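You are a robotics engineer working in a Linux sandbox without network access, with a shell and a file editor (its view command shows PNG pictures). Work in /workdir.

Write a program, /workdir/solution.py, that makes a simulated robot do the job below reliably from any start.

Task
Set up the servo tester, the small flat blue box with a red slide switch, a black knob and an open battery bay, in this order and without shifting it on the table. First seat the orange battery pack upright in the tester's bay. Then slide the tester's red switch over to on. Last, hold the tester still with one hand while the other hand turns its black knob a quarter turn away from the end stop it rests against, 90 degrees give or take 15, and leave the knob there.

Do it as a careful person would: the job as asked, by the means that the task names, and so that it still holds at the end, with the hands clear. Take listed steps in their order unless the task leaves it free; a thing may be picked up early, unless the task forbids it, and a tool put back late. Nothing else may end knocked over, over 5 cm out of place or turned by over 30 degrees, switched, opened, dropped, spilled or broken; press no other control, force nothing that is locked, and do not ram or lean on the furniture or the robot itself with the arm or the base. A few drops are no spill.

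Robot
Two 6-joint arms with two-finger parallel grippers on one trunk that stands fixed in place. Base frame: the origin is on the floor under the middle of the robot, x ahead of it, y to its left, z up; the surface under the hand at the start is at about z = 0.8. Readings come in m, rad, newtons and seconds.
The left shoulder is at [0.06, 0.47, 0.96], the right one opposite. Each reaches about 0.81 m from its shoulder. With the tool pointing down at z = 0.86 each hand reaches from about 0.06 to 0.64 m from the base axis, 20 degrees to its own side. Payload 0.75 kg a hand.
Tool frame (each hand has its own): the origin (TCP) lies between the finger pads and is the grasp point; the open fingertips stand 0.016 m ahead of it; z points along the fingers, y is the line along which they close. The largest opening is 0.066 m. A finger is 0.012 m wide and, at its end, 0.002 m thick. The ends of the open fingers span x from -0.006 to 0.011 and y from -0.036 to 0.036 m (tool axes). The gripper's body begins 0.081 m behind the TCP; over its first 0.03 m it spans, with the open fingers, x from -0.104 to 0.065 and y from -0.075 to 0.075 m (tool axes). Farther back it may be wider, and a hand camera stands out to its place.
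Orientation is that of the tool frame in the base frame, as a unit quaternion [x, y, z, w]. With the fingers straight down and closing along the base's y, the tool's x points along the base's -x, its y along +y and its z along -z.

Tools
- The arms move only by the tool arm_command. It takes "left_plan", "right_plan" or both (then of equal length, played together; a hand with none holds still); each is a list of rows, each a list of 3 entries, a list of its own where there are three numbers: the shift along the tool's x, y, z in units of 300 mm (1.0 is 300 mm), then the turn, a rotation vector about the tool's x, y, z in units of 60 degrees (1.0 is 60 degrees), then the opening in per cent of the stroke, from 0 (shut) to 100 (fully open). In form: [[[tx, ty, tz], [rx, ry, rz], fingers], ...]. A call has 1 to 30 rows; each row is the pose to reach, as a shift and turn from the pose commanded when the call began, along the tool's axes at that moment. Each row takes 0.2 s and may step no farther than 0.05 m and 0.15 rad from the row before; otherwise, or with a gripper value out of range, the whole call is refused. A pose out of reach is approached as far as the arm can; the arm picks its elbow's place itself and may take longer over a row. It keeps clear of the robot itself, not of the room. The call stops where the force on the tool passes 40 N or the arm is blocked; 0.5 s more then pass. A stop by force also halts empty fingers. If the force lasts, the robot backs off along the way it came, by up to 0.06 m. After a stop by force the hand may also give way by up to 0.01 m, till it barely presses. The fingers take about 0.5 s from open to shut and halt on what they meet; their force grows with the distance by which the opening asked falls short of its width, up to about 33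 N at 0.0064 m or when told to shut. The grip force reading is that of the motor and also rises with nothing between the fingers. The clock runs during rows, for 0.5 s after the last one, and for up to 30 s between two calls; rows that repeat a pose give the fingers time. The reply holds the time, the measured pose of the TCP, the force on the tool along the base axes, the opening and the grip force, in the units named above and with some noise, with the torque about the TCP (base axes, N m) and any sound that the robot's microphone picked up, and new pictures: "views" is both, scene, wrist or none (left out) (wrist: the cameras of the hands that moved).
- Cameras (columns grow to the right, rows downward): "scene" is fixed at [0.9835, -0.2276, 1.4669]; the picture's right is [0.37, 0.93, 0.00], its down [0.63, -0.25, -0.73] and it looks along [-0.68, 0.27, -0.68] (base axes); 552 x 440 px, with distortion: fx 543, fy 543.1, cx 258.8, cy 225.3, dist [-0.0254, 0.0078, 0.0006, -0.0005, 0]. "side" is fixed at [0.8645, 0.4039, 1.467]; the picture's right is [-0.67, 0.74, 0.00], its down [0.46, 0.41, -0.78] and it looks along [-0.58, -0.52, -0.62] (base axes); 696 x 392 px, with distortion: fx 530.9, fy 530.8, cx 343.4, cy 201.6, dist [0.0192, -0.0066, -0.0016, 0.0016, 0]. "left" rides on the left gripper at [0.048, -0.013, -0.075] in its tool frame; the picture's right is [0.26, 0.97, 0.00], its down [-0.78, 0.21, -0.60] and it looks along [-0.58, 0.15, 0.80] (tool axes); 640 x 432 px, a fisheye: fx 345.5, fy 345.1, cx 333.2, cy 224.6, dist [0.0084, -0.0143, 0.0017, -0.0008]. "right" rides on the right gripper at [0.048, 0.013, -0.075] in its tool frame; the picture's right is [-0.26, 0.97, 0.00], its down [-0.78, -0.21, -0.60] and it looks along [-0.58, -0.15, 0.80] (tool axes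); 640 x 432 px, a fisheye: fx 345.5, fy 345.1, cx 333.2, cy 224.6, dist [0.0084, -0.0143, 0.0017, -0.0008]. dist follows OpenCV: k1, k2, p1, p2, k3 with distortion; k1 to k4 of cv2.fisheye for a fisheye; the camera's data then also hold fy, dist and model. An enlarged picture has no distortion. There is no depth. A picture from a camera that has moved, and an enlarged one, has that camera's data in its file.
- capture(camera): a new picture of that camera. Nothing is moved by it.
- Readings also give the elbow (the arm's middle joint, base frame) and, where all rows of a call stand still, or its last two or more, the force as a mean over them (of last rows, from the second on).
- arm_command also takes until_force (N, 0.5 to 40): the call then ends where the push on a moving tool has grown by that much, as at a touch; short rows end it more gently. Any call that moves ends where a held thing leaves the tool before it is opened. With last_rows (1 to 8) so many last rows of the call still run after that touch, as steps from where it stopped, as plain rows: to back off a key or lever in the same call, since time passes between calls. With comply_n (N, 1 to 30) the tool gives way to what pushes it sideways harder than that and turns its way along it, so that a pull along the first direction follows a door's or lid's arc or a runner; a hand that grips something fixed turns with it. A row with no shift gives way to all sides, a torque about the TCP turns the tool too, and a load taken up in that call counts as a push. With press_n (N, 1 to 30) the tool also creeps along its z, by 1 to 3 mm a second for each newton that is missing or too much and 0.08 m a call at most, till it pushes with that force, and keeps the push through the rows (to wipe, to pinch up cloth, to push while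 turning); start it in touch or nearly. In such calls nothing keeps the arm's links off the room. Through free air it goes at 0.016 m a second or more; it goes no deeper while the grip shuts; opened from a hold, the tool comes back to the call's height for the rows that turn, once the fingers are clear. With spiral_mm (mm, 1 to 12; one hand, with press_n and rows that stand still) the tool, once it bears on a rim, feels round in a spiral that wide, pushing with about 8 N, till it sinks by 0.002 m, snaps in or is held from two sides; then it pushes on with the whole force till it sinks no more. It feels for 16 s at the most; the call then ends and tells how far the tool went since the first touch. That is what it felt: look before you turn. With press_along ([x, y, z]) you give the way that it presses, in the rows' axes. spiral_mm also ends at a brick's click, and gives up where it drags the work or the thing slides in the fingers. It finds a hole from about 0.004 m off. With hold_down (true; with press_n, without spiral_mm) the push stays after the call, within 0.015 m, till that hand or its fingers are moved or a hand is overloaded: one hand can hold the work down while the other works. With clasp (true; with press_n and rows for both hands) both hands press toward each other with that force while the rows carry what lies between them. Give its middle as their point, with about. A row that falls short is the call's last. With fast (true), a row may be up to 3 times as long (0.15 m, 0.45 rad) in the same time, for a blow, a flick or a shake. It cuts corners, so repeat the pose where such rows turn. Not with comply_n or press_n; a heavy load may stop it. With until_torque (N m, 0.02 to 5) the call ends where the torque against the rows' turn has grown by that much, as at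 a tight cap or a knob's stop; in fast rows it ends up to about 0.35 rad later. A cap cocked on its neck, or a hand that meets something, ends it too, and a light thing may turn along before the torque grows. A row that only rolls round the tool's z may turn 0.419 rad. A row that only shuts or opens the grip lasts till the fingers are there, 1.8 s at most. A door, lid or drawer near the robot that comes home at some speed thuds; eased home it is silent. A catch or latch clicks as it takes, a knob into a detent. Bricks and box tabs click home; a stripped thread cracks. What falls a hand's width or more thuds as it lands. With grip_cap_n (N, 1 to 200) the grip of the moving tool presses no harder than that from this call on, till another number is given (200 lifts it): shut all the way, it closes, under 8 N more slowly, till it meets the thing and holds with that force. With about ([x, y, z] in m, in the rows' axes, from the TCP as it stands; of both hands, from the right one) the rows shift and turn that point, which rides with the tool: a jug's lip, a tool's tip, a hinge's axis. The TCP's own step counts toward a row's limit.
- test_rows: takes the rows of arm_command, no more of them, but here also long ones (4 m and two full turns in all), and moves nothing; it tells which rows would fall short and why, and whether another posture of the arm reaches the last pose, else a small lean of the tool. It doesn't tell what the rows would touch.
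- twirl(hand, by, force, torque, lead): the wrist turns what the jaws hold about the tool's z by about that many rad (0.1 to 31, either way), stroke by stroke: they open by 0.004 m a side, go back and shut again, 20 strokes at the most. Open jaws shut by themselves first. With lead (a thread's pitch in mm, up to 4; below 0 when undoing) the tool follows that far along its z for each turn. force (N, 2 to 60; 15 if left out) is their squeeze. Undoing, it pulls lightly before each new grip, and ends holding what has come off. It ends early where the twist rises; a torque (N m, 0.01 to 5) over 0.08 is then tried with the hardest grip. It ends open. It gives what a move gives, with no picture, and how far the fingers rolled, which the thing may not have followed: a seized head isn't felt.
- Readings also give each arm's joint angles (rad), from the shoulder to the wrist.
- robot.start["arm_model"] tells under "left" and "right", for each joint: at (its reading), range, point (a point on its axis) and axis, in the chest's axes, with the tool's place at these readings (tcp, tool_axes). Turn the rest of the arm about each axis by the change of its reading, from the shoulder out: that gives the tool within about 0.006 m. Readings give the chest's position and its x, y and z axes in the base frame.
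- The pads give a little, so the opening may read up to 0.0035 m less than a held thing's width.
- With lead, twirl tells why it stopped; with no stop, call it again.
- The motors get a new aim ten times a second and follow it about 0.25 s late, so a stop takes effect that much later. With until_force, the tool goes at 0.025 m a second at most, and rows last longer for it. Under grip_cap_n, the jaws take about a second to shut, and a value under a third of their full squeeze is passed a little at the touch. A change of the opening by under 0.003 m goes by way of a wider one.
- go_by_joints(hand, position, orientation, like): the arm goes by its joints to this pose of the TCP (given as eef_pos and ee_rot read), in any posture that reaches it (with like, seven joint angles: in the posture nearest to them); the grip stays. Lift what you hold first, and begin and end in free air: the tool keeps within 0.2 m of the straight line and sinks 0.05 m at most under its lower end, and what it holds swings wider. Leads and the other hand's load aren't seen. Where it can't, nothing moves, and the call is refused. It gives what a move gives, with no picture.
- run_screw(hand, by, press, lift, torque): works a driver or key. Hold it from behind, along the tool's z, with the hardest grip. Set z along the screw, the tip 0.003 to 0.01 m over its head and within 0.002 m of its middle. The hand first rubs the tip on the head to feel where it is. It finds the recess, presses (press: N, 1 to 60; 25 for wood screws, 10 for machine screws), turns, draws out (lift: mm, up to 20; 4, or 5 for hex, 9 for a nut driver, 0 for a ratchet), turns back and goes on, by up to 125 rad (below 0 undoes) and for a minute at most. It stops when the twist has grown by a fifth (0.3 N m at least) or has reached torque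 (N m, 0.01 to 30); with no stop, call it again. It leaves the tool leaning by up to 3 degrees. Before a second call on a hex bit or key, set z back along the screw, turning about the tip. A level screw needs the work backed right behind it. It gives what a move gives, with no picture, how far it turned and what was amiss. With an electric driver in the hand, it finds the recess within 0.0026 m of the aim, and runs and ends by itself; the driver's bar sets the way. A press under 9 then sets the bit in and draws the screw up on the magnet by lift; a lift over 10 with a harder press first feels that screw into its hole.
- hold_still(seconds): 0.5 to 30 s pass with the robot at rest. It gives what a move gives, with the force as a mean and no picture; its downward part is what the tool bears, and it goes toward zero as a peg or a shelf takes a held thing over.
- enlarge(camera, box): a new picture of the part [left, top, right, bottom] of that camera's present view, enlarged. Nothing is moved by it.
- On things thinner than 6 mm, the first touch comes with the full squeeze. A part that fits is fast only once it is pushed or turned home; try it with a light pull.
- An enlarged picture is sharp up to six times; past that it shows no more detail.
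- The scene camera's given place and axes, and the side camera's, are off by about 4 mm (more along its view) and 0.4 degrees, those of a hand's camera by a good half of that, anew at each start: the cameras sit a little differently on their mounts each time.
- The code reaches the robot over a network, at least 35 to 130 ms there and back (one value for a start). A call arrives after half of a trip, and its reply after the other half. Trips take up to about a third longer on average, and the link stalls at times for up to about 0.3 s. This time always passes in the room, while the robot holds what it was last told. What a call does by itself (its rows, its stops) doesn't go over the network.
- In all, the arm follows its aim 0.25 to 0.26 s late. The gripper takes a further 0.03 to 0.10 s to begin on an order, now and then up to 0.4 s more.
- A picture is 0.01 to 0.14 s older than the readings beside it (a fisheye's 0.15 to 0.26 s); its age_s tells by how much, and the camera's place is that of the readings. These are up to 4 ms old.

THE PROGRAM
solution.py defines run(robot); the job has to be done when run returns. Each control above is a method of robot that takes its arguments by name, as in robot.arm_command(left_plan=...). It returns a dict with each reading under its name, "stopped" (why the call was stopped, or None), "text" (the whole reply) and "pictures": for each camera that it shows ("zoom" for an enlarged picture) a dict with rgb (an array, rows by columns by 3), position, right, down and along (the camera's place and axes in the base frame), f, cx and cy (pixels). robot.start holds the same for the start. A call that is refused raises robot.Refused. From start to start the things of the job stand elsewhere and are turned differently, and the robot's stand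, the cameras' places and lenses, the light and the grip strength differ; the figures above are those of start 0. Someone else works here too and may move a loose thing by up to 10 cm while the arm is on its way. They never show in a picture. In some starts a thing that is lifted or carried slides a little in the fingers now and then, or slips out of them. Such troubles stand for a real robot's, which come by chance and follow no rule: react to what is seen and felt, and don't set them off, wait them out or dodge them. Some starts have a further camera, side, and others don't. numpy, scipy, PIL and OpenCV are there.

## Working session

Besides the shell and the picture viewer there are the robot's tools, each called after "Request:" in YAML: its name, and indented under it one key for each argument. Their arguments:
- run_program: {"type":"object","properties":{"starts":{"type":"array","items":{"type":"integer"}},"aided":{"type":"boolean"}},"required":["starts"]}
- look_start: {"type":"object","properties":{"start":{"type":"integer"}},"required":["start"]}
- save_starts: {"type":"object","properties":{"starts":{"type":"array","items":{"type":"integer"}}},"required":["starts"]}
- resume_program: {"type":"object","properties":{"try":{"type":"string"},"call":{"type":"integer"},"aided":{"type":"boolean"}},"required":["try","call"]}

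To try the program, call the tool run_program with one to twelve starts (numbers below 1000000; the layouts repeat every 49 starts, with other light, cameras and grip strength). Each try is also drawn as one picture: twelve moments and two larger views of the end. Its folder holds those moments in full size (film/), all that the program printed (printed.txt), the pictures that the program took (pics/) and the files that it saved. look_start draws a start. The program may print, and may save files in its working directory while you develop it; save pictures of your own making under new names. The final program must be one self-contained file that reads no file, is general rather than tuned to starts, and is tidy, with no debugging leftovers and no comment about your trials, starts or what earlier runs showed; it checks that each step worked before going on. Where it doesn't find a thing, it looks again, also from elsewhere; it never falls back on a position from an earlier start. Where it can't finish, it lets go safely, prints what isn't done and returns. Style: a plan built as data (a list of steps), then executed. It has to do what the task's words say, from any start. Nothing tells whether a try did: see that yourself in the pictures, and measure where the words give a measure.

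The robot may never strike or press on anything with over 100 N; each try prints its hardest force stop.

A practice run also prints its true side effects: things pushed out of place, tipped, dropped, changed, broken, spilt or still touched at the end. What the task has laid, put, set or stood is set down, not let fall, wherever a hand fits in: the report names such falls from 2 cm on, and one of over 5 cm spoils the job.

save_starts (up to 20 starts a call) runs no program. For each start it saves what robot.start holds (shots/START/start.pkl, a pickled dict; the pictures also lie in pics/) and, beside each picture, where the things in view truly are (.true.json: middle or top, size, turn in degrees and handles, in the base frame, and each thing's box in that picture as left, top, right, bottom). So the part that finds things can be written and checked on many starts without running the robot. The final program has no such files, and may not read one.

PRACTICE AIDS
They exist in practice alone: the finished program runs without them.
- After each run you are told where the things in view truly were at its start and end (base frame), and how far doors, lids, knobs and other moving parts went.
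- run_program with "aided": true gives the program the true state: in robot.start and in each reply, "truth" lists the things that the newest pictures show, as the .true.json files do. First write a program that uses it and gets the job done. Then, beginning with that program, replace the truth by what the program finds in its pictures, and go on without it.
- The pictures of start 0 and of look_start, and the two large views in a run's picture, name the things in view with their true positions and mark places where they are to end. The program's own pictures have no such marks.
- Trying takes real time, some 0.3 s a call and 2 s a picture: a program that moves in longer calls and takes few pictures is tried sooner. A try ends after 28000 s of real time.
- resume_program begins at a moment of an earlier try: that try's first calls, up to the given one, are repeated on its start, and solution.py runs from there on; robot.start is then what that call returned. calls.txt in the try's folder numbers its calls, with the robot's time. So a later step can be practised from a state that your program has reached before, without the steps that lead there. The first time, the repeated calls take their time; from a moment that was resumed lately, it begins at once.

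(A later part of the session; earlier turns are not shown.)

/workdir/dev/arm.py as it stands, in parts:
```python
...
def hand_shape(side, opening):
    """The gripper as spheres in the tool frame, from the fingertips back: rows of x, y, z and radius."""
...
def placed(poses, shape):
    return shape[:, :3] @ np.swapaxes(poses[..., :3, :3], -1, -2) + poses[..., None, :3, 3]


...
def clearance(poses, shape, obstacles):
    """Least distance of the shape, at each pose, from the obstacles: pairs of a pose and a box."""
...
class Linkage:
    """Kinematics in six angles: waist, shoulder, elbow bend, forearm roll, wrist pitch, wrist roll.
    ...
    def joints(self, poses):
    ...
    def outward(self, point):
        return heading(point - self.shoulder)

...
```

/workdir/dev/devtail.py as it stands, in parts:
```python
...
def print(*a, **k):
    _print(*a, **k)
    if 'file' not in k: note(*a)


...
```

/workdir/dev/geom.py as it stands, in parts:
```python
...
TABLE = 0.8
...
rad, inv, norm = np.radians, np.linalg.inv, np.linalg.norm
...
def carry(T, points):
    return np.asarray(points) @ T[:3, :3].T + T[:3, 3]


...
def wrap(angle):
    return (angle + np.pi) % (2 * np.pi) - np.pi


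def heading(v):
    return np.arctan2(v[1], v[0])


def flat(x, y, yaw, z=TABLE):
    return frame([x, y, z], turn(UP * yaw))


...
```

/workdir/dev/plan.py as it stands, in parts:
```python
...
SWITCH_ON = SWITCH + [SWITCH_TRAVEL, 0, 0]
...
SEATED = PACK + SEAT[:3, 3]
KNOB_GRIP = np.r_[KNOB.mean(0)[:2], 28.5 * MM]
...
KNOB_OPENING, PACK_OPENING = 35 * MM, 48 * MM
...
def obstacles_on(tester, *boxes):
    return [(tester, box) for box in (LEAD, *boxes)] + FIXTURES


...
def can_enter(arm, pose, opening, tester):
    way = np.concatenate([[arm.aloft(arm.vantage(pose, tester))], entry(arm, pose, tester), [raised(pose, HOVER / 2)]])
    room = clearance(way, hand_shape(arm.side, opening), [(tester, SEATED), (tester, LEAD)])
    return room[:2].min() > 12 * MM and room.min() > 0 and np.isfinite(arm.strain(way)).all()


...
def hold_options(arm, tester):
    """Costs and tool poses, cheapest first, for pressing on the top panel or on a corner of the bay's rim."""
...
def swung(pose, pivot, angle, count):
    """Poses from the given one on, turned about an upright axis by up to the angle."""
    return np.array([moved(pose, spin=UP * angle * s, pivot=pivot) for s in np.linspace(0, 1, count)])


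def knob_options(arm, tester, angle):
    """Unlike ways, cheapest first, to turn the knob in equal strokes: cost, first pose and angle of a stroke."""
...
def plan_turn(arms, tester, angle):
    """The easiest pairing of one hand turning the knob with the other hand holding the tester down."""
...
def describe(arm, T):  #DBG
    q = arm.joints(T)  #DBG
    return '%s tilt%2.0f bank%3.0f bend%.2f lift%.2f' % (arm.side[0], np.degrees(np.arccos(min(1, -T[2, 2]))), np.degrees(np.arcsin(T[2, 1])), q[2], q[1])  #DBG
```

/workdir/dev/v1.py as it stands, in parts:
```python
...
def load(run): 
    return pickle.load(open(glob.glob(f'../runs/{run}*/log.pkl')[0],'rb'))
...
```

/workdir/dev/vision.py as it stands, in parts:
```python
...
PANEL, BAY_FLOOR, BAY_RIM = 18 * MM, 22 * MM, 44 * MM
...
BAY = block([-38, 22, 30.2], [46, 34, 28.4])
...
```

View /workdir/runs/014_start28/film.png

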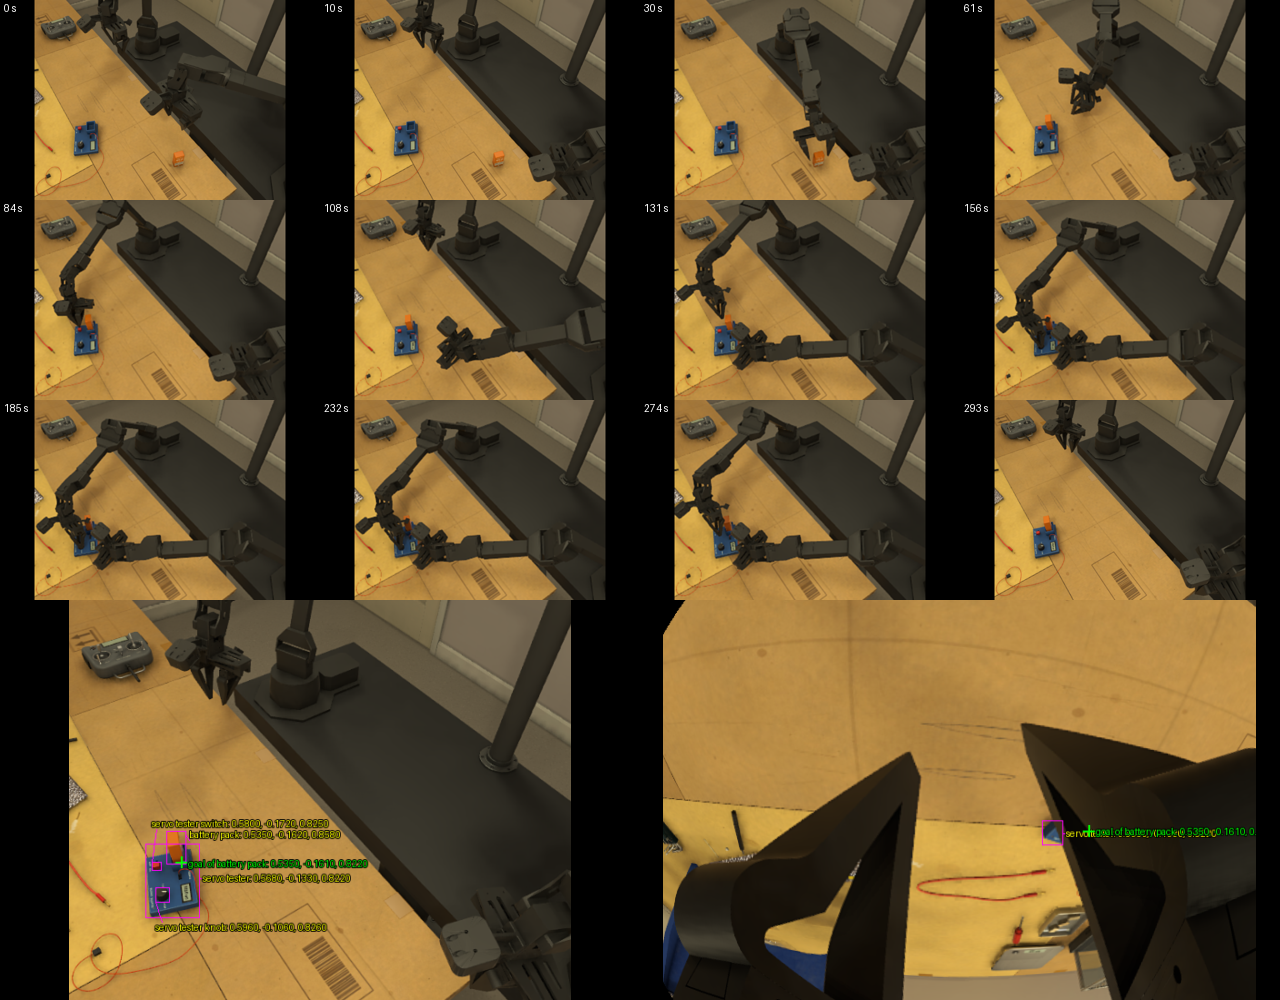

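```bash
cd /workdir; awk '/== turn/{f=1} f' runs/014_start28/notes.txt | cut -c1-200 | sed -n '120,160p' | grep -v "stops so far: ., the hardest at 40 N'\]"; cat dev/t_plan.py; cd dev; time python3 t_plan.py 2>&1 | grep -E "turn cost|^[0-9]" | cut -c1-160
```

```text
   TEXT ['stops so far: 2, the hardest at 40 N', 'stopped in row 11 (right hand): the force on the tool passed its limit at 40 N (the readings are from after the stop); the commanded pose is now the m
   !! right stopped in row 11 (right hand): the force on the tool passed its limit at 40 N (the readings are from after the stop); the commanded pose is now the measured one []
   264.3 r n17 way --++-- miss [  56  379 -522  -32  113  111] mm [ 44.3  56.8 -55.2] terms [[-1, 2], [26, 20], [-2, 7], [-1, 3], [6, 2], [-1, 4]]
   TEXT ['stops so far: 3, the hardest at 40 N', 'stopped in row 3 (right hand): the force on the tool passed its limit at 40 N (the readings are from after the stop); the commanded pose is now the me
   !! right stopped in row 3 (right hand): the force on the tool passed its limit at 40 N (the readings are from after the stop); the commanded pose is now the measured one []
   266.2 r n23 way --+-+- miss [   79  1299 -1439   334    13   388] mm [ 265.2  239.1 -132.8] terms [[-1, 2], [26, 20], [-2, 7], [-1, 3], [6, 2], [-1, 4]]
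   TEXT ['stops so far: 4, the hardest at 40 N', 'stopped in row 3 (right hand): the force on the tool passed its limit at 40 N (the readings are from after the stop); the commanded pose is now the me
   !! right stopped in row 3 (right hand): the force on the tool passed its limit at 40 N (the readings are from after the stop); the commanded pose is now the measured one []
   268.1 r n23 way --+-+- miss [   80  1281 -1418   334     6   386] mm [ 263.9  238.5 -128.7] terms [[-1, 2], [26, 20], [-2, 7], [-1, 3], [6, 2], [-1, 4]]
   TEXT ['stops so far: 5, the hardest at 40 N', 'stopped in row 3 (right hand): the force on the tool passed its limit at 40 N (the readings are from after the stop); the commanded pose is now the me
   !! right stopped in row 3 (right hand): the force on the tool passed its limit at 40 N (the readings are from after the stop); the commanded pose is now the measured one []
   270.0 r n22 way --+-+- miss [   80  1265 -1399   336     2   386] mm [ 262.3  237.8 -124.7] terms [[-1, 2], [26, 20], [-2, 7], [-1, 3], [6, 2], [-1, 4]]
   TEXT ['stops so far: 6, the hardest at 40 N', 'stopped in row 4 (right hand): the force on the tool passed its limit at 40 N (the readings are from after the stop); the commanded pose is now the me
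   !! right stopped in row 4 (right hand): the force on the tool passed its limit at 40 N (the readings are from after the stop); the commanded pose is now the measured one []
   272.1 r n22 way --+-+- miss [   80  1233 -1362   336    -9   386] mm [ 259.8  236.3 -117.1] terms [[-1, 2], [26, 20], [-2, 7], [-1, 3], [6, 2], [-1, 4]]
While trying to turn the knob a quarter turn while holding the tester: the right hand does not get where it should.
   TRUTH ry pack ([0.535, -0.162, 0.858], 71.0, 0);  switch 0.012;  tester ([0.568, -0.133, 0.822], 71.0, 0); er knob 15.0
== recover
   TEXT ['stops so far: 7, the hardest at 40 N', 'stopped in row 3 (right hand): the force on the tool passed its limit at 40 N (the readings are from after the stop); the commanded pose is now the me
   !! right stopped in row 3 (right hand): the force on the tool passed its limit at 40 N (the readings are from after the stop); the commanded pose is now the measured one []
   274.0 r n20 way --+-+- miss [   79  1205 -1328   338   -22   384] mm [ 257.8  235.  -111. ] terms [[-1, 2], [26, 20], [-2, 7], [-1, 3], [6, 2], [-1, 4]]
   280.2 r n21 way --+-+- miss [ 4 -2 11 -3 -8  0] mm [-1.5 -0.1 -3. ] terms [[0, 2], [25, 20], [5, 7], [-4, 3], [0, 2], [0, 4]]
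   286.2 l n18 way +-+-++ miss [  5 -75  16 -99   3  85] mm [ 1.2  0.8 45.8] terms [[1, 2], [16, 17], [13, 4], [-12, 4], [6, 2], [14, 4]]
   291.6 l n18 way +-+++- miss [ 43 -77  34 -55 -46  33] mm [-2.8  3.7 13.5] terms [[5, 1], [13, 17], [20, 4], [-14, 4], [-7, 2], [14, 4]]
tester in scene 0.76 [567.9 -133.5 800.0 | -0.0 -0.0 71.3]
tester in side 0.74 [569.3 -134.7 800.0 | 0.0 0.0 71.3]
inspect [[283, 348], [269, 335]] [0.0 0.0 -0.0 | 0.0 0.0 0.0]
seated? [[40, 49], [34, 49]] [0.4 -0.2 0.3 | 0.0 -1.0 -0.3]
controls 11.9 [75.2 75.2]
   TRUTH ry pack ([0.535, -0.162, 0.858], 71.0, 0);  switch 0.012;  tester ([0.568, -0.133, 0.822], 71.0, 0); er knob 15.0
All steps are done.
from dbg import *
from plan import *
import plan,time
L=json.load(open('../layouts.json')); st=pickle.load(open('../shots/0/start.pkl','rb'))
arms=[Linkage(st,s) for s in('left','right')]
out=[]; plan.note=lambda *a:out.append(' '.join(map(str,a)))
for s in (sys.argv[1:] or L):
    l=L[s]; T=flat(*l['t'][:2],rad(l['t'][2])); t0=time.time(); out.clear()
    for f in(lambda:plan_slide(arms,T,0),lambda:plan_turn(arms,T,rad(-90))):
        try: f()
        except Trouble as e: out.append('FAIL')
    print(s,' | '.join(out),'%.0fs'%(time.time()-t0),flush=True)
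0 slide cost 0.2 r tilt24 bank  0 bend0.98 lift0.97 0 z [ 0.37  0.17 -0.91] tips [[-60.0, -21.0, 25.0], [-60.0, -21.0, 25.0]] room 16 | turn cost 5.9 r tilt48 b
1 slide cost 1.5 r tilt32 bank 22 bend0.73 lift1.10 0.066 z [ 0.38 -0.37 -0.85] tips [[-55.0, -30.0, 26.0], [6.0, -24.0, 51.0]] room 6 | turn cost 2.0 l tilt37 
2 slide cost 0.2 r tilt 4 bank  3 bend0.92 lift0.97 0 z [ 0.05 -0.05 -1.  ] tips [[-61.0, -25.0, 23.0], [-61.0, -25.0, 23.0]] room 10 | turn cost 3.2 r tilt 8 b
3 slide cost 0.3 l tilt28 bank -0 bend0.86 lift1.04 0 z [ 0.11  0.46 -0.88] tips [[-60.0, -18.0, 25.0], [-60.0, -18.0, 25.0]] room 18 | turn cost 1.4 r tilt12 b
4 slide cost 0.6 r tilt20 bank 20 bend0.96 lift0.97 0 z [ 0.32 -0.13 -0.94] tips [[-60.0, -26.0, 24.0], [-60.0, -26.0, 24.0]] room 13 | turn cost 1.7 l tilt28 b
5 slide cost 0.1 r tilt16 bank -4 bend1.06 lift0.91 0 z [ 0.17  0.22 -0.96] tips [[-61.0, -19.0, 24.0], [-61.0, -19.0, 24.0]] room 15 | turn cost 2.3 r tilt36 b
6 slide cost 0.1 l tilt16 bank -0 bend1.45 lift0.69 0 z [ 0.17  0.22 -0.96] tips [[-62.0, -19.0, 24.0], [-62.0, -19.0, 24.0]] room 14 | turn cost 1.2 r tilt24 b
7 slide cost 0.2 r tilt16 bank -8 bend0.88 lift1.00 0 z [-0.19  0.2  -0.96] tips [[-64.0, -20.0, 24.0], [-64.0, -20.0, 24.0]] room 11 | turn cost 1.2 r tilt12 b
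8 slide cost 0.1 r tilt 8 bank  2 bend1.07 lift0.89 0 z [-0.05  0.13 -0.99] tips [[-63.0, -21.0, 23.0], [-63.0, -21.0, 23.0]] room 10 | turn cost 1.4 r tilt24 b
9 slide cost 0.1 r tilt12 bank  0 bend0.90 lift0.99 0 z [-0.06  0.2  -0.98] tips [[-63.0, -19.0, 24.0], [-63.0, -19.0, 24.0]] room 10 | turn cost 1.2 r tilt20 b
10 slide cost 0.1 r tilt12 bank  6 bend1.11 lift0.88 0 z [ 0.18  0.1  -0.98] tips [[-61.0, -22.0, 24.0], [-61.0, -22.0, 24.0]] room 10 | turn cost 5.2 r tilt32 
11 slide cost 1.8 r tilt28 bank  7 bend0.77 lift1.09 0.066 z [-0.35 -0.32 -0.88] tips [[-99.0, 29.0, 17.0], [-67.0, -28.0, 25.0]] room 6 | turn cost 5.0 r tilt1
12 slide cost 0.1 l tilt 8 bank  2 bend1.16 lift0.84 0 z [-0.05  0.13 -0.99] tips [[-63.0, -21.0, 23.0], [-63.0, -21.0, 23.0]] room 10 | turn cost 1.7 l tilt24 
13 slide cost 1.6 r tilt24 bank -0 bend0.77 lift1.08 0.066 z [-0.36 -0.19 -0.91] tips [[-99.0, 31.0, 25.0], [-67.0, -27.0, 25.0]] room 6 | turn cost 4.7 r tilt 
14 slide cost 0.1 l tilt20 bank  5 bend1.04 lift0.93 0 z [ 0.29  0.18 -0.94] tips [[-61.0, -21.0, 25.0], [-61.0, -21.0, 25.0]] room 14 | turn cost 2.1 r tilt40 
15 slide cost 1.9 r tilt28 bank  0 bend0.76 lift1.09 0.066 z [-0.41 -0.23 -0.88] tips [[-101.0, 30.0, 25.0], [-68.0, -27.0, 25.0]] room 8 | turn cost 3.2 l tilt
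16 slide cost 0.1 r tilt 8 bank  2 bend1.00 lift0.93 0 z [-0.05  0.13 -0.99] tips [[-63.0, -21.0, 23.0], [-63.0, -21.0, 23.0]] room 9 | turn cost 1.3 r tilt24 b
17 slide cost 0.1 r tilt12 bank  6 bend1.42 lift0.70 0 z [ 0.18  0.11 -0.98] tips [[-61.0, -22.0, 24.0], [-61.0, -22.0, 24.0]] room 10 | turn cost 4.5 r tilt 9 
18 slide cost 0.3 r tilt28 bank -0 bend0.89 lift1.03 0 z [ 0.15  0.44 -0.88] tips [[-60.0, -18.0, 25.0], [-60.0, -18.0, 25.0]] room 18 | turn cost 3.3 r tilt40 
19 slide cost 1.6 r tilt56 bank 53 bend0.81 lift1.19 0 z [ 0.73 -0.39 -0.56] tips [[-58.0, -29.0, 26.0], [-58.0, -29.0, 26.0]] room 14 | turn cost 1.8 l tilt29 
20 slide cost 0.2 r tilt20 bank -0 bend0.90 lift1.00 0 z [-0.16  0.3  -0.94] tips [[-65.0, -19.0, 25.0], [-65.0, -19.0, 25.0]] room 15 | turn cost 1.7 r tilt12 
21 slide cost 0.2 l tilt24 bank  0 bend1.02 lift0.95 0 z [ 0.36  0.18 -0.91] tips [[-60.0, -21.0, 25.0], [-60.0, -21.0, 25.0]] room 16 | turn cost 2.0 r tilt32 
22 slide cost 0.2 l tilt16 bank  8 bend1.30 lift0.78 0 z [ 0.26  0.09 -0.96] tips [[-61.0, -23.0, 24.0], [-61.0, -23.0, 24.0]] room 13 | turn cost 2.6 r tilt40 
23 slide cost 0.4 l tilt32 bank  0 bend0.84 lift1.06 0 z [ 0.02  0.53 -0.85] tips [[-62.0, -18.0, 26.0], [-62.0, -18.0, 26.0]] room 19 | turn cost 3.2 r tilt48 
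24 slide cost 0.6 l tilt40 bank  0 bend0.81 lift1.11 0 z [ 0.    0.64 -0.77] tips [[-63.0, -18.0, 26.0], [-63.0, -18.0, 26.0]] room 19 | turn cost 1.9 r tilt29 
25 slide cost 0.1 r tilt 8 bank  2 bend1.25 lift0.79 0 z [-0.04  0.13 -0.99] tips [[-63.0, -21.0, 23.0], [-63.0, -21.0, 23.0]] room 10 | turn cost 1.2 r tilt18 
26 slide cost 0.2 r tilt24 bank  0 bend0.92 lift1.00 0 z [ 0.26  0.32 -0.91] tips [[-61.0, -19.0, 25.0], [-61.0, -19.0, 25.0]] room 17 | turn cost 2.9 r tilt44 
27 slide cost 0.4 r tilt16 bank -8 bend0.91 lift0.98 0 z [-0.26  0.1  -0.96] tips [[-65.0, -23.0, 24.0], [-65.0, -23.0, 24.0]] room 9 | turn cost 1.5 r tilt 8 b
28 slide cost 0.4 r tilt12 bank 12 bend1.00 lift0.93 0 z [ 0.19 -0.07 -0.98] tips [[-60.0, -26.0, 24.0], [-60.0, -26.0, 24.0]] room 10 | turn cost 8.7 r tilt24 
29 slide cost 1.2 r tilt28 bank-24 bend0.82 lift1.06 0 z [-0.47  0.04 -0.88] tips [[-70.0, -26.0, 25.0], [-70.0, -26.0, 25.0]] room 9 | turn cost 3.7 r tilt 4 b
30 slide cost 0.1 r tilt 8 bank  4 bend0.95 lift0.95 0 z [-0.08  0.12 -0.99] tips [[-63.0, -21.0, 23.0], [-63.0, -21.0, 23.0]] room 10 | turn cost 1.2 r tilt16 
31 slide cost 0.2 l tilt16 bank  8 bend1.16 lift0.85 0 z [ 0.26  0.09 -0.96] tips [[-61.0, -23.0, 24.0], [-61.0, -23.0, 24.0]] room 13 | turn cost 3.4 r tilt48 
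32 slide cost 1.3 r tilt52 bank 43 bend0.80 lift1.17 0 z [ 0.74 -0.27 -0.62] tips [[-57.0, -29.0, 27.0], [-57.0, -29.0, 27.0]] room 15 | turn cost 3.2 l tilt45 
33 slide cost 0.1 l tilt12 bank  6 bend1.18 lift0.84 0 z [ 0.18  0.1  -0.98] tips [[-61.0, -22.0, 24.0], [-61.0, -22.0, 24.0]] room 10 | turn cost 1.3 r tilt24 
34 slide cost 0.1 r tilt12 bank -3 bend1.07 lift0.89 0 z [ 0.11  0.17 -0.98] tips [[-61.0, -20.0, 24.0], [-61.0, -20.0, 24.0]] room 15 | turn cost 2.1 r tilt28 
35 slide cost 0.1 r tilt 4 bank  3 bend1.22 lift0.81 0 z [ 0.05 -0.05 -1.  ] tips [[-61.0, -25.0, 23.0], [-61.0, -25.0, 23.0]] room 10 | turn cost 2.1 r tilt 4 
36 slide cost 0.1 r tilt 8 bank -2 bend1.14 lift0.85 0 z [ 0.05  0.13 -0.99] tips [[-61.0, -21.0, 23.0], [-61.0, -21.0, 23.0]] room 12 | turn cost 2.1 r tilt18 
37 slide cost 0.2 r tilt24 bank  0 bend0.94 lift0.99 0 z [ 0.25  0.32 -0.91] tips [[-61.0, -19.0, 25.0], [-61.0, -19.0, 25.0]] room 17 | turn cost 4.4 r tilt40 
38 slide cost 0.3 r tilt 4 bank -3 bend0.99 lift0.93 0 z [-0.06 -0.03 -1.  ] tips [[-63.0, -25.0, 23.0], [-63.0, -25.0, 23.0]] room 10 | turn cost 1.5 r tilt 8 
39 slide cost 0.2 r tilt 4 bank -3 bend0.99 lift0.93 0 z [-0.05 -0.05 -1.  ] tips [[-63.0, -25.0, 23.0], [-63.0, -25.0, 23.0]] room 9 | turn cost 3.7 r tilt 4 b
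real	1m20.233s
user	1m13.230s
sys	0m5.324s
```

```bash
cd /workdir; nproc; free -g | head -2; cat > dev/t_turn.py <<'E'
from dbg import *
from plan import *
import plan,time
from multiprocessing import Pool
L=json.load(open('../layouts.json')); st=pickle.load(open('../shots/0/start.pkl','rb'))
arms=[Linkage(st,s) for s in('left','right')]
out=[]; plan.note=lambda *a:out.append(' '.join(map(str,a)))
def one(s):
    l=L[s]; T=flat(*l['t'][:2],rad(l['t'][2])); t0=time.time(); out.clear()
    try:
        p=plan_turn(arms,T,rad(-90))
        arc=swung(p.start,carry(T,KNOB_GRIP),p.stroke,7)
        out.append('minbend %.2f case %.1f'%(p.arm.joints(arc)[:,2].min(), 1e3*(placed(arc,hand_shape(p.arm.side,KNOB_OPENING))[...,2]-hand_shape(p.arm.side,KNOB_OPENING)[:,3]-TABLE-PANEL).min()))
    except Trouble as e: out.append('FAIL')
    return '%2s (%.2f %.2f %4.0f) %s %.0fs'%(s,*l['t'][:3],' | '.join(out),time.time()-t0)
if __name__=='__main__':
    with Pool(4) as P:
        for r in P.imap(one, sys.argv[1:] or list(L)): print(r,flush=True)
E
cd dev; time OMP_NUM_THREADS=1 python3 t_turn.py
```

```text
2
               total        used        free      shared  buff/cache   available
Mem:               3           0           3           0           0           3
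 0 (0.59 -0.04   14) turn cost 5.9 r tilt48 bank  0 bend0.47 lift1.32 -30 hold l tilt54 bank  0 bend0.61 lift1.28 [51. 36. 24.] | minbend 0.47 case 2.9 1s
 1 (0.49 0.00  119) turn cost 2.0 l tilt37 bank -8 bend1.18 lift0.91 -90 hold r tilt40 bank 24 bend0.84 lift1.10 [-55. -35.  24.] | minbend 0.73 case 0.1 3s
 2 (0.51 -0.14   95) turn cost 3.2 r tilt 8 bank  0 bend0.69 lift1.10 -45 hold l tilt60 bank 34 bend0.95 lift1.15 [56. 37. 25.] | minbend 0.69 case 3.5 3s
 3 (0.46 -0.08 -127) turn cost 1.4 r tilt12 bank  0 bend1.26 lift0.79 -90 hold l tilt54 bank-16 bend1.14 lift1.02 [-55. -23.  25.] | minbend 0.95 case 3.3 5s
 4 (0.45 -0.01   99) turn cost 1.7 l tilt28 bank  0 bend1.17 lift0.88 -45 hold r tilt30 bank 19 bend1.09 lift0.93 [-54. -27.  23.] | minbend 0.89 case 2.8 3s
 5 (0.47 0.01    8) turn cost 2.3 r tilt36 bank  0 bend0.71 lift1.15 -45 hold l tilt30 bank-19 bend1.01 lift0.97 [43. 34. 23.] | minbend 0.71 case 2.8 2s
 6 (0.41 0.03  -87) turn cost 1.2 r tilt24 bank  0 bend0.97 lift0.97 -90 hold l tilt40 bank-24 bend1.68 lift0.66 [-54. -17.  24.] | minbend 0.97 case 2.9 8s
 7 (0.47 -0.10 -102) turn cost 1.2 r tilt12 bank  0 bend1.23 lift0.81 -90 hold l tilt48 bank-29 bend1.05 lift1.03 [-55. -23.  25.] | minbend 1.23 case 3.3 3s
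 8 (0.38 -0.05  -68) turn cost 1.4 r tilt24 bank  0 bend1.25 lift0.83 -90 hold l tilt40 bank 24 bend1.52 lift0.75 [-54. -27.  24.] | minbend 1.25 case 2.9 6s
 9 (0.48 -0.10  -75) turn cost 1.2 r tilt20 bank  0 bend1.04 lift0.93 -90 hold l tilt40 bank 24 bend1.00 lift1.02 [-54. -26.  24.] | minbend 1.04 case 3.0 4s
10 (0.55 -0.10    7) turn cost 5.2 r tilt32 bank  0 bend0.59 lift1.20 -45 hold l tilt60 bank  0 bend0.53 lift1.35 [50. 37. 25.] | minbend 0.59 case 2.8 1s
11 (0.57 -0.14  160) turn cost 5.0 r tilt16 bank 16 bend0.85 lift1.02 -45 hold l tilt60 bank 34 bend0.67 lift1.28 [ 57. -36.  25.] | minbend 0.85 case -1.3 4s
12 (0.40 0.09 -167) turn cost 1.7 l tilt24 bank  0 bend1.66 lift0.60 -90 hold r tilt48 bank 29 bend1.32 lift0.89 [40. 36. 25.] | minbend 1.43 case 2.9 4s
13 (0.56 -0.16  148) turn cost 4.7 r tilt 9 bank  8 bend0.69 lift1.10 -45 hold l tilt60 bank  0 bend0.74 lift1.25 [ 56. -38.  25.] | minbend 0.69 case 1.0 1s
14 (0.55 0.03  -65) turn cost 2.1 r tilt40 bank  0 bend0.83 lift1.10 -45 hold l tilt40 bank-13 bend1.28 lift0.87 [-54. -26.  24.] | minbend 0.83 case 2.8 3s
15 (0.53 -0.08  138) turn cost 3.2 l tilt40 bank  0 bend0.75 lift1.14 -45 hold r tilt48 bank 47 bend0.76 lift1.18 [-58. -28.  23.] | minbend 0.75 case 2.8 2s
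16 (0.43 -0.09  -77) turn cost 1.3 r tilt24 bank  0 bend1.21 lift0.85 -90 hold l tilt40 bank 24 bend1.16 lift0.93 [-54. -19.  24.] | minbend 1.21 case 2.9 3s
17 (0.54 -0.17    0) turn cost 4.5 r tilt 9 bank  8 bend0.72 lift1.08 -90 hold l tilt60 bank 59 bend0.74 lift1.21 [-59.  34.  50.] | minbend 0.72 case 1.0 0s
18 (0.54 0.02  -22) turn cost 3.3 r tilt40 bank  0 bend0.80 lift1.12 -45 hold l tilt54 bank-53 bend0.70 lift1.24 [61. 39. 23.] | minbend 0.80 case 2.8 1s
19 (0.48 0.02  121) turn cost 1.8 l tilt29 bank  8 bend1.21 lift0.86 -90 hold r tilt48 bank 29 bend0.92 lift1.10 [-56. -35.  25.] | minbend 0.81 case 0.2 3s
20 (0.55 -0.15  -96) turn cost 1.7 r tilt12 bank  0 bend1.11 lift0.88 -90 hold l tilt54 bank-16 bend0.72 lift1.22 [-55. -31.  25.] | minbend 1.01 case 3.3 0s
21 (0.55 0.00  -63) turn cost 2.0 r tilt32 bank  0 bend0.83 lift1.08 -45 hold l tilt40 bank-13 bend1.19 lift0.92 [-54. -26.  24.] | minbend 0.83 case 2.8 3s
22 (0.48 0.08  -34) turn cost 2.6 r tilt40 bank  0 bend0.79 lift1.13 -45 hold l tilt40 bank-24 bend0.80 lift1.12 [61. 36. 24.] | minbend 0.79 case 2.8 3s
23 (0.61 0.06 -121) turn cost 3.2 r tilt48 bank  0 bend0.54 lift1.28 -45 hold l tilt40 bank  0 bend0.88 lift1.08 [-57.  -7.  24.] | minbend 0.54 case 2.9 1s
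24 (0.54 -0.05 -133) turn cost 1.9 r tilt29 bank -8 bend1.01 lift0.97 -90 hold l tilt54 bank  0 bend0.88 lift1.15 [-56. -30.  24.] | minbend 0.86 case 0.2 2s
25 (0.41 -0.12  -72) turn cost 1.2 r tilt18 bank  8 bend1.31 lift0.78 -90 hold l tilt30 bank-19 bend1.05 lift0.95 [-53. -16.  23.] | minbend 1.31 case 0.4 3s
26 (0.50 0.05    1) turn cost 2.9 r tilt44 bank  0 bend0.58 lift1.24 -45 hold l tilt30 bank-10 bend0.92 lift1.02 [51. 35. 23.] | minbend 0.58 case 2.8 2s
27 (0.46 -0.13 -139) turn cost 1.5 r tilt 8 bank  0 bend1.35 lift0.74 -90 hold l tilt54 bank-16 bend0.87 lift1.15 [-55. -30.  25.] | minbend 1.16 case 3.5 3s
28 (0.56 -0.14   65) turn cost 8.7 r tilt24 bank 24 bend0.51 lift1.22 -15 hold l tilt54 bank  0 bend0.67 lift1.25 [48. 37. 24.] | minbend 0.51 case -3.8 1s
29 (0.52 -0.16  178) turn cost 3.7 r tilt 4 bank  0 bend0.86 lift1.01 -45 hold l tilt54 bank-31 bend0.83 lift1.17 [ 55. -38.  25.] | minbend 0.86 case 3.6 3s
30 (0.42 -0.08  -86) turn cost 1.2 r tilt16 bank  0 bend1.44 lift0.70 -90 hold l tilt48 bank-29 bend1.33 lift0.89 [-54. -17.  25.] | minbend 1.39 case 3.1 3s
31 (0.53 0.09  -29) turn cost 3.4 r tilt48 bank  0 bend0.60 lift1.26 -45 hold l tilt40 bank-24 bend0.84 lift1.10 [62. 37. 24.] | minbend 0.60 case 2.9 2s
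32 (0.56 -0.01   98) turn cost 3.2 l tilt45 bank -8 bend0.98 lift1.05 -45 hold r tilt40 bank 24 bend0.82 lift1.11 [-55. -35.  24.] | minbend 0.67 case 0.2 1s
33 (0.41 -0.03  -77) turn cost 1.3 r tilt24 bank  0 bend1.09 lift0.91 -90 hold l tilt40 bank-24 bend1.54 lift0.74 [-54. -25.  24.] | minbend 1.09 case 2.9 5s
34 (0.44 0.01   -3) turn cost 2.1 r tilt28 bank  0 bend0.84 lift1.06 -45 hold l tilt40 bank-24 bend0.96 lift1.04 [50. 35. 24.] | minbend 0.84 case 2.8 3s
35 (0.47 -0.13   82) turn cost 2.1 r tilt 4 bank  0 bend0.77 lift1.05 -90 hold l tilt54 bank 31 bend1.09 lift1.04 [56. 36. 25.] | minbend 0.75 case 3.7 2s
36 (0.50 -0.09  -11) turn cost 2.1 r tilt18 bank  8 bend0.67 lift1.12 -90 hold l tilt54 bank  0 bend0.85 lift1.16 [-55. -18.  24.] | minbend 0.67 case 0.5 1s
37 (0.57 -0.03   -9) turn cost 4.4 r tilt40 bank  0 bend0.75 lift1.15 -30 hold l tilt60 bank -0 bend0.97 lift1.14 [-56. -18.  25.] | minbend 0.75 case 2.8 1s
38 (0.41 -0.14 -143) turn cost 1.5 r tilt 8 bank  8 bend1.52 lift0.65 -90 hold l tilt48 bank-15 bend0.87 lift1.12 [-55. -30.  25.] | minbend 1.52 case 1.2 2s
39 (0.45 -0.20 -174) turn cost 3.7 r tilt 4 bank  0 bend1.36 lift0.73 -45 hold l tilt54 bank 31 bend0.85 lift1.16 [ 57. -36.  25.] | minbend 1.36 case 3.6 2s
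real	0m27.088s
user	0m47.315s
sys	0m4.907s
```

```bash
cd /workdir; for d in runs/014_start{10,13,17,27,30}; do echo "#### $d"; awk '/== turn/{f=1} f' $d/notes.txt | grep -E "cost|press|holding|gripped|inspect|turned|TRUTH|controls| r n[4-9] way|n1[0-9] way| n2[0-9] way" | cut -c1-135 | grep -v -E "^ +[0-9.]+ [lr] n"; done; for d in runs/013_start*  runs/012_start* runs/010_start0; do echo "#### $d"; awk '/== turn/{f=1} f' $d/printed.txt | grep -E "cost|press|gripped|inspect|turned" | cut -c1-135; done
```

```text
#### runs/014_start10
== turn the knob a quarter turn while holding the tester
turn cost 5.3 r tilt40 bank  0 bend0.67 lift1.19 -45 hold l tilt48 bank-47 bend0.91 lift1.05 [-56.  37.  49.]
inspect [[267, 319], [246, 350]] [-0.0 -0.0 -0.0 | -0.0 0.0 0.0]
   press left lead [ -0.  40.  24. -11.  18.  -0.] e [ -1. -30. -16.   8. -13.  -6.] [-1.3, 0.8, 13.8]
holding [-62.6 48.2 56.5 | -49.2 138.0 -56.0] [-62.5 47.1 60.7 | -49.0 137.8 -56.6]
knob gripped 0.0231 [1.5 0.4 0.3 | -0.1 -0.2 0.3]
inspect [[249, 304], [182, 285]] [-0.4 -0.4 -0.0 | -0.0 0.0 -0.9]
controls 11.8 [114.8 114.  116. ]
turned 45.359951113254574 holder [1.4 4.3 1.4 | -0.6 -0.1 0.1]
   TRUTH ry pack ([0.512, -0.086, 0.858], -174.0, 0);  switch 0.012;  tester ([0.553, -0.102, 0.822], 6.0, 0); er knob -24.7
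knob gripped 0.0225 [-2.4 -0.0 -1.2 | 0.1 -0.1 0.0]
inspect [[249, 303], [191, 284]] [0.1 -0.0 -0.0 | -0.0 0.0 -0.2]
controls 11.8 [70.1 70.  69.6]
turned 90.13835120880633 holder [1.1 4.4 1.3 | -0.7 -0.2 0.1]
   TRUTH ry pack ([0.512, -0.086, 0.858], -174.0, 0);  switch 0.012;  tester ([0.554, -0.102, 0.822], 6.0, 0); er knob 20.3
inspect [[267, 318], [246, 350]] [0.1 0.0 -0.0 | -0.0 0.0 -0.1]
controls 11.8 [70.  70.4]
   TRUTH ry pack ([0.512, -0.086, 0.858], -174.0, 0);  switch 0.012;  tester ([0.554, -0.102, 0.822], 6.0, 0); er knob 20.3
#### runs/014_start13
== turn the knob a quarter turn while holding the tester
turn cost 4.7 r tilt 9 bank  8 bend0.68 lift1.10 -45 hold l tilt54 bank-31 bend0.66 lift1.27 [ 55. -38.  25.]
   press left lead [-0. 42. 25. 11. 17. -0.] e [ -0. -27. -14. -12. -11.  -2.] [7.9, -6.8, 12.6]
holding [64.9 -46.6 33.6 | -136.9 -6.8 54.7] [63.1 -46.3 36.7 | -137.0 -6.2 55.5]
knob gripped 0.0232 [-0.3 -0.4 0.2 | 0.1 -0.0 0.1]
inspect [[157, 234], [123, 168]] [-0.0 -0.1 -0.0 | 0.0 -0.0 0.1]
controls 11.8 [115.]
turned 45.38334265122166 holder [3.8 1.7 0.0 | 0.2 0.5 -1.0]
   TRUTH ry pack ([0.584, -0.197, 0.858], -31.0, 0);  switch 0.012;  tester ([0.563, -0.159, 0.822], 149.0, 0); er knob -25.3
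knob gripped 0.0233 [0.2 0.5 0.6 | -0.1 0.0 -0.1]
inspect [[162, 235], [136, 176]] [-1.2 -1.9 -0.0 | 0.0 -0.0 1.7]
controls 11.8 [68.8 68.2]
turned 91.87290474574658 holder [3.8 1.7 0.0 | 0.2 0.5 -1.0]
   TRUTH ry pack ([0.586, -0.196, 0.858], -30.0, 0);  switch 0.012;  tester ([0.565, -0.158, 0.822], 150.0, 0); er knob 22.2
inspect [[264, 333], [271, 340]] [0.0 -0.0 -0.0 | -0.0 0.0 -0.0]
controls 11.8 [67.9 68.6]
   TRUTH ry pack ([0.586, -0.196, 0.858], -30.0, 0);  switch 0.012;  tester ([0.565, -0.158, 0.822], 150.0, 0); er knob 22.2
#### runs/014_start17
== turn the knob a quarter turn while holding the tester
turn cost 4.7 r tilt 9 bank  8 bend0.68 lift1.10 -90 hold l tilt60 bank 59 bend0.71 lift1.22 [-59.  34.  50.]
inspect [[252, 283], [273, 344]] [0.0 -0.0 -0.0 | -0.0 0.0 -0.0]
   press left lead [ -0.  43.  26. -13.   8.  -0.] e [  5. -29. -12.  30.  -5. -13.] [5.7, -12.7, 14.1]
holding [-67.9 44.2 53.3 | 105.3 61.3 24.9] [-71.9 40.1 58.5 | 105.2 61.0 24.2]
knob gripped 0.0233 [-0.3 -1.1 0.3 | -0.1 -0.1 0.0]
inspect [[237, 258], [144, 205]] [0.1 -0.7 -0.0 | -0.0 0.0 0.3]
controls None [70.6 70.7]
turned 89.54846074651559 holder [8.8 -3.2 3.1 | 0.1 0.7 0.1]
   TRUTH ry pack ([0.498, -0.155, 0.858], 3.0, 0);  switch 0.012;  tester ([0.537, -0.175, 0.822], 2.0, 0); er knob 19.1
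inspect [[249, 280], [270, 344]] [0.0 -0.2 -0.0 | -0.0 0.0 0.1]
controls 11.7 [70.7 70.9]
   TRUTH ry pack ([0.498, -0.156, 0.858], 3.0, 0);  switch 0.012;  tester ([0.537, -0.176, 0.822], 2.0, 0); er knob 19.1
#### runs/014_start27
== turn the knob a quarter turn while holding the tester
turn cost 1.5 r tilt 8 bank  0 bend1.36 lift0.73 -90 hold l tilt54 bank-16 bend0.84 lift1.17 [-55. -30.  25.]
inspect [[227, 292], [294, 366]] [0.0 0.0 0.0 | -0.0 0.0 -0.0]
inspect [[142, 154], [285, 358]] [-0.0 0.0 0.0 | -0.0 0.0 0.0]
   press left lead [-0. 39. 23. 21.  1. -0.] e [  1. -33. -11. -24.   1.  -3.] [-2.6, 3.6, 18.1]
holding [-64.3 -38.2 35.5 | -75.4 101.7 17.5] [-63.0 -38.2 37.2 | -74.8 102.6 17.9]
knob gripped 0.0223 [-0.3 0.3 -0.7 | -0.2 -0.1 -0.0]
inspect [[142, 155], [207, 278]] [0.0 0.2 0.0 | -0.0 0.0 0.2]
controls 11.8 [70.  70.1]
turned 90.0136227138516 holder [1.6 1.3 0.2 | -0.0 -0.2 -0.8]
   TRUTH ry pack ([0.499, -0.12, 0.858], -139.0, 0);  switch 0.012;  tester ([0.456, -0.127, 0.822], -139.0, 0); er knob 19.4
inspect [[227, 291], [291, 366]] [0.0 -0.0 0.0 | -0.0 0.0 0.0]
controls 11.7 [71.3 70.5]
   TRUTH ry pack ([0.499, -0.12, 0.858], -139.0, 0);  switch 0.012;  tester ([0.456, -0.127, 0.822], -139.0, 0); er knob 19.4
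#### runs/014_start30
== turn the knob a quarter turn while holding the tester
turn cost 1.2 r tilt16 bank  0 bend1.42 lift0.72 -90 hold l tilt48 bank-29 bend1.35 lift0.88 [-54. -17.  25.]
   press left lead [-0. 34. 20. 16. -4. -0.] e [  1. -23. -14. -22.   3.   1.] [5.3, -4.0, 16.6]
holding [-65.4 -15.2 34.8 | -43.8 126.5 -21.9] [-64.5 -14.3 37.5 | -43.2 126.5 -21.5]
knob gripped 0.0226 [-0.2 -0.1 -0.1 | 0.1 -0.3 0.2]
inspect [[207, 247], [225, 267]] [0.1 -0.4 -0.0 | -0.0 -0.0 -0.3]
controls 11.7 [68.9 70.3]
turned 90.32403862869654 holder [3.0 0.7 1.2 | -0.0 0.0 -0.9]
   TRUTH ry pack ([0.437, -0.041, 0.858], -86.0, 0);  switch 0.012;  tester ([0.418, -0.082, 0.822], -86.0, 0); er knob 20.2
inspect [[279, 324], [286, 336]] [-0.0 -0.0 -0.0 | 0.0 0.0 0.0]
controls 11.9 [70.5 70. ]
   TRUTH ry pack ([0.437, -0.041, 0.858], -86.0, 0);  switch 0.012;  tester ([0.418, -0.082, 0.822], -86.0, 0); er knob 20.2
#### runs/013_start1
turn cost 2.1 l tilt24 bank  0 bend0.98 lift0.97 -45 hold r tilt48 bank 29 bend0.94 lift1.08 [-56. -35.  25.]
inspect [[285, 364], [309, 335]] [0.0 0.0 0.0 | 0.0 -0.0 -0.0]
turn cost 2.0 l tilt37 bank -8 bend1.19 lift0.91 -90 hold r tilt40 bank 39 bend0.88 lift1.08 [-57. -28.  23.]
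   press right lead [ -0.  38.  22. -17.   9.  -0.] e [ -3. -21. -17.  19.  -4.   3.] [2.7, 2.2, 14.8]
knob gripped 0.0239 [-1.1 1.0 -0.1 | 0.1 -0.3 -0.4]
inspect [[111, 140], [207, 236]] [-0.1 0.4 0.0 | 0.0 -0.0 -0.3]
turned 90.40911373264143 holder [1.6 -3.4 2.8 | 0.1 0.4 0.7]
inspect [[284, 364], [307, 330]] [0.0 0.1 0.0 | 0.0 -0.0 -0.0]
#### runs/013_start11
turn cost 4.8 r tilt16 bank 16 bend0.83 lift1.04 -45 hold l tilt54 bank-31 bend0.76 lift1.21 [ 55. -37.  25.]
   press left lead [-0. 42. 25. 11. 16. -0.] e [  2. -28. -18. -21.  -9.   8.] [3.3, -1.9, 15.9]
knob gripped 0.0247 [-0.6 -0.6 -1.5 | 0.2 -0.1 0.2]
inspect [[152, 217], [176, 280]] [-0.3 -0.5 -0.0 | 0.0 0.0 0.5]
turned 45.74000478006001 holder [2.0 1.3 1.5 | 0.3 0.4 -0.8]
knob gripped 0.0246 [-0.5 -0.2 -2.1 | 0.0 -0.1 0.1]
inspect [[155, 221], [174, 281]] [-0.6 -1.0 -0.0 | 0.0 0.0 0.8]
turned 88.55558647647304 holder [2.0 1.2 1.5 | 0.4 0.4 -0.9]
inspect [[290, 342], [253, 352]] [-0.0 0.0 -0.0 | 0.0 0.0 -0.0]
#### runs/013_start15
turn cost 3.3 l tilt40 bank  0 bend0.75 lift1.16 -45 hold r tilt54 bank 53 bend0.74 lift1.22 [-58. -28.  23.]
inspect [[255, 332], [263, 366]] [-0.0 -0.0 -0.0 | -0.0 0.0 -0.0]
turn cost 3.2 l tilt40 bank  0 bend0.74 lift1.15 -45 hold r tilt48 bank 47 bend0.78 lift1.17 [-58. -28.  23.]
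inspect [[256, 332], [263, 366]] [-0.0 0.0 -0.0 | -0.0 0.0 -0.0]
turn cost 3.2 l tilt40 bank  0 bend0.74 lift1.15 -45 hold r tilt48 bank 47 bend0.78 lift1.17 [-58. -28.  23.]
   press right lead [ -0.  37.  21. -25.   1.  -0.] e [ -4. -29. -11.  29.  -1.   0.] [19.4, 7.1, 16.9]
knob gripped 0.0228 [-0.8 -0.1 -0.3 | 0.1 -0.0 -0.2]
inspect [[139, 210], [196, 258]] [0.3 0.0 0.0 | 0.0 -0.0 -0.4]
turned 45.97201193577542 holder [2.3 -2.1 1.8 | -0.2 0.1 0.8]
knob gripped 0.0225 [-2.2 0.1 -1.0 | -0.0 0.1 -0.1]
inspect [[138, 210], [200, 254]] [0.2 -0.2 -0.0 | -0.0 -0.0 -0.2]
turned 90.78499207893566 holder [2.4 -2.1 2.1 | -0.1 0.2 0.6]
inspect [[278, 332], [264, 366]] [0.0 -0.0 0.0 | -0.0 0.0 0.0]
#### runs/013_start7
turn cost 1.2 r tilt12 bank  0 bend1.25 lift0.80 -90 hold l tilt48 bank-29 bend1.05 lift1.03 [-55. -23.  25.]
   press left lead [-0. 37. 22. 18.  2. -0.] e [ -0. -25. -13. -14.  -1.  -2.] [7.3, -5.6, 15.7]
knob gripped 0.0223 [-0.1 0.4 -0.7 | 0.1 -0.0 -0.0]
inspect [[209, 268], [230, 257]] [0.1 -0.4 -0.0 | -0.0 -0.0 -0.3]
turned 89.26757249542366 holder [2.9 1.7 1.7 | -0.1 0.1 -0.8]
inspect [[310, 367], [272, 324]] [0.0 -0.0 -0.0 | -0.0 0.0 0.0]
#### runs/012_start1
#### runs/012_start15
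#### runs/012_start8
#### runs/010_start0
turn cost 6.0 r tilt48 bank  0 bend0.47 lift1.33 -30 hold l tilt60 bank  0 bend0.71 lift1.26 [50. 37. 25.]
   press left lead [-0. 43. 25. 14.  5. -0.] e [  1. -31. -16. -26.  -6.  14.] [10.8, -5.5, 15.4]
knob gripped 0.0223 [-1.5 0.4 -0.5 | 0.1 0.0 -0.1]
inspect [[151, 204], [141, 202]] [0.4 -0.4 -0.0 | 0.0 0.0 0.6]
turned 35.24924391391705 holder [1.2 -0.5 0.9 | 0.4 -0.3 -0.2]
knob gripped 0.0233 [0.8 0.3 0.8 | -0.0 -0.0 -0.1]
inspect [[151, 205], [141, 203]] [0.4 -0.3 -0.0 | 0.0 -0.0 0.4]
turned 65.73449142958387 holder [1.2 -0.6 0.9 | 0.4 -0.3 -0.2]
knob gripped 0.0231 [1.1 0.5 0.4 | 0.1 0.1 0.0]
inspect [[148, 206], [147, 210]] [0.9 -0.9 -0.0 | -0.0 0.0 1.1]
turned 90.71051936546337 holder [1.1 -0.9 0.7 | 0.5 -0.3 -0.2]
inspect [[242, 328], [233, 329]] [0.0 0.0 -0.0 | -0.0 -0.0 -0.0]
```

```bash
cd /workdir/dev; cat > t_k.py <<'E'
from dbg import *
from plan import *
import plan,time
L=json.load(open('../layouts.json')); st=pickle.load(open('../shots/0/start.pkl','rb'))
arms=[Linkage(st,s) for s in('left','right')]
l=L[sys.argv[1]]; T=flat(*l['t'][:2],rad(l['t'][2]))
for arm,other in (arms,arms[::-1]):
    o=knob_options(arm,T,rad(-90)); hc,hs=hold_options(other,T)
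    print(arm.side,len(o),'holds',len(hs),hc[:1])
    for c,s,k in o[:14]:
        arc=swung(s,carry(T,KNOB_GRIP),k,7); sh=hand_shape(arm.side,KNOB_OPENING)
        print('  %.1f'%c,describe(arm,s),round(np.degrees(k)),'az %.0f'%np.degrees(wrap(heading(-s[:3,0])-arm.outward(s[:3,3]))),'minbend %.2f'%arm.joints(arc)[:,2].min(),'room %.0f'%(1e3*clearance(arc,sh,obstacles_on(T,BAY,SEATED,SWITCH_ON)).min()),'enter',can_enter(arm,s,KNOB_OPENING,T))
E
python3 t_k.py 28;python3 t_k.py 0; python3 t_k.py 17; python3 - <<'E'
import pickle,numpy as np
st=pickle.load(open('/workdir/shots/0/start.pkl','rb'))
print(st['arm_model']['right']['range'])
E
```

```text
left 0 holds 4415 [0.41]
right 5 holds 730 [1.77]
  6.1 r tilt29 bank-16 bend0.75 lift1.10 -15 az 7 minbend 0.56 room 5 enter False
  6.2 r tilt33 bank-24 bend0.82 lift1.08 -22 az 17 minbend 0.43 room 4 enter True
  6.8 r tilt20 bank  0 bend0.60 lift1.16 -15 az -15 minbend 0.51 room 2 enter True
  6.9 r tilt24 bank 24 bend0.51 lift1.22 -15 az -39 minbend 0.51 room 6 enter True
  7.6 r tilt20 bank 16 bend0.50 lift1.21 -15 az -26 minbend 0.50 room 3 enter True
left 0 holds 4246 [0.49]
right 17 holds 243 [1.93]
  3.9 r tilt48 bank  0 bend0.47 lift1.32 -30 az 38 minbend 0.47 room 3 enter True
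  4.0 r tilt52 bank  8 bend0.59 lift1.28 -22 az 20 minbend 0.59 room 9 enter True
  4.4 r tilt52 bank -8 bend0.54 lift1.31 -22 az 55 minbend 0.54 room 7 enter True
  4.5 r tilt50 bank-16 bend0.50 lift1.31 -30 az 70 minbend 0.50 room 4 enter True
  4.7 r tilt52 bank  0 bend0.71 lift1.22 -15 az 30 minbend 0.71 room 9 enter True
  5.0 r tilt46 bank 16 bend0.57 lift1.26 -22 az 0 minbend 0.57 room 4 enter True
  5.5 r tilt50 bank 16 bend0.69 lift1.22 -15 az -2 minbend 0.69 room 9 enter True
  5.6 r tilt49 bank 24 bend0.47 lift1.32 -30 az -6 minbend 0.47 room 8 enter True
  5.7 r tilt46 bank-16 bend0.62 lift1.24 -15 az 60 minbend 0.62 room 8 enter True
  5.9 r tilt46 bank-24 bend0.52 lift1.29 -22 az 79 minbend 0.52 room 4 enter True
  5.9 r tilt42 bank 24 bend0.49 lift1.28 -22 az -16 minbend 0.49 room 5 enter True
  6.5 r tilt46 bank 24 bend0.64 lift1.22 -15 az -19 minbend 0.64 room 9 enter True
  7.3 r tilt46 bank-24 bend0.52 lift1.29 -15 az 79 minbend 0.52 room 5 enter True
  7.4 r tilt54 bank 16 bend0.44 lift1.36 -15 az 11 minbend 0.44 room 16 enter True
left 0 holds 8949 [0.08]
right 125 holds 38 [3.89]
  0.6 r tilt 9 bank  8 bend0.72 lift1.08 -90 az -15 minbend 0.72 room 9 enter True
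  0.8 r tilt11 bank  8 bend0.71 lift1.09 -90 az 14 minbend 0.71 room 6 enter True
  0.8 r tilt11 bank  8 bend0.79 lift1.05 -90 az -1 minbend 0.79 room 6 enter True
  0.8 r tilt 8 bank  8 bend0.66 lift1.11 -90 az -30 minbend 0.66 room 7 enter True
  1.0 r tilt24 bank  0 bend0.81 lift1.06 -45 az 68 minbend 0.81 room 9 enter True
  1.0 r tilt20 bank  0 bend0.79 lift1.06 -45 az -112 minbend 0.79 room 11 enter True
  1.1 r tilt 9 bank  8 bend0.80 lift1.04 -45 az -38 minbend 0.80 room 11 enter True
  1.1 r tilt11 bank  8 bend0.61 lift1.14 -90 az 29 minbend 0.61 room 6 enter True
  1.1 r tilt 9 bank -8 bend0.86 lift1.01 -45 az 127 minbend 0.80 room 10 enter True
  1.1 r tilt 9 bank  8 bend0.83 lift1.02 -45 az -53 minbend 0.81 room 11 enter True
  1.1 r tilt14 bank  8 bend0.80 lift1.05 -45 az -88 minbend 0.80 room 10 enter True
  1.1 r tilt 8 bank  8 bend0.79 lift1.04 -45 az -67 minbend 0.79 room 12 enter True
  1.1 r tilt25 bank  8 bend0.87 lift1.03 -45 az 42 minbend 0.87 room 9 enter True
  1.2 r tilt11 bank  8 bend0.79 lift1.05 -45 az -1 minbend 0.79 room 8 enter True
[[-3.05433, 3.05433], [-1.81514, 1.22173], [0.0, 0.0], [0.03491, 3.10669], [-3.05433, 3.05433], [-1.8326, 2.19911], [-3.05433, 3.05433]]
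```

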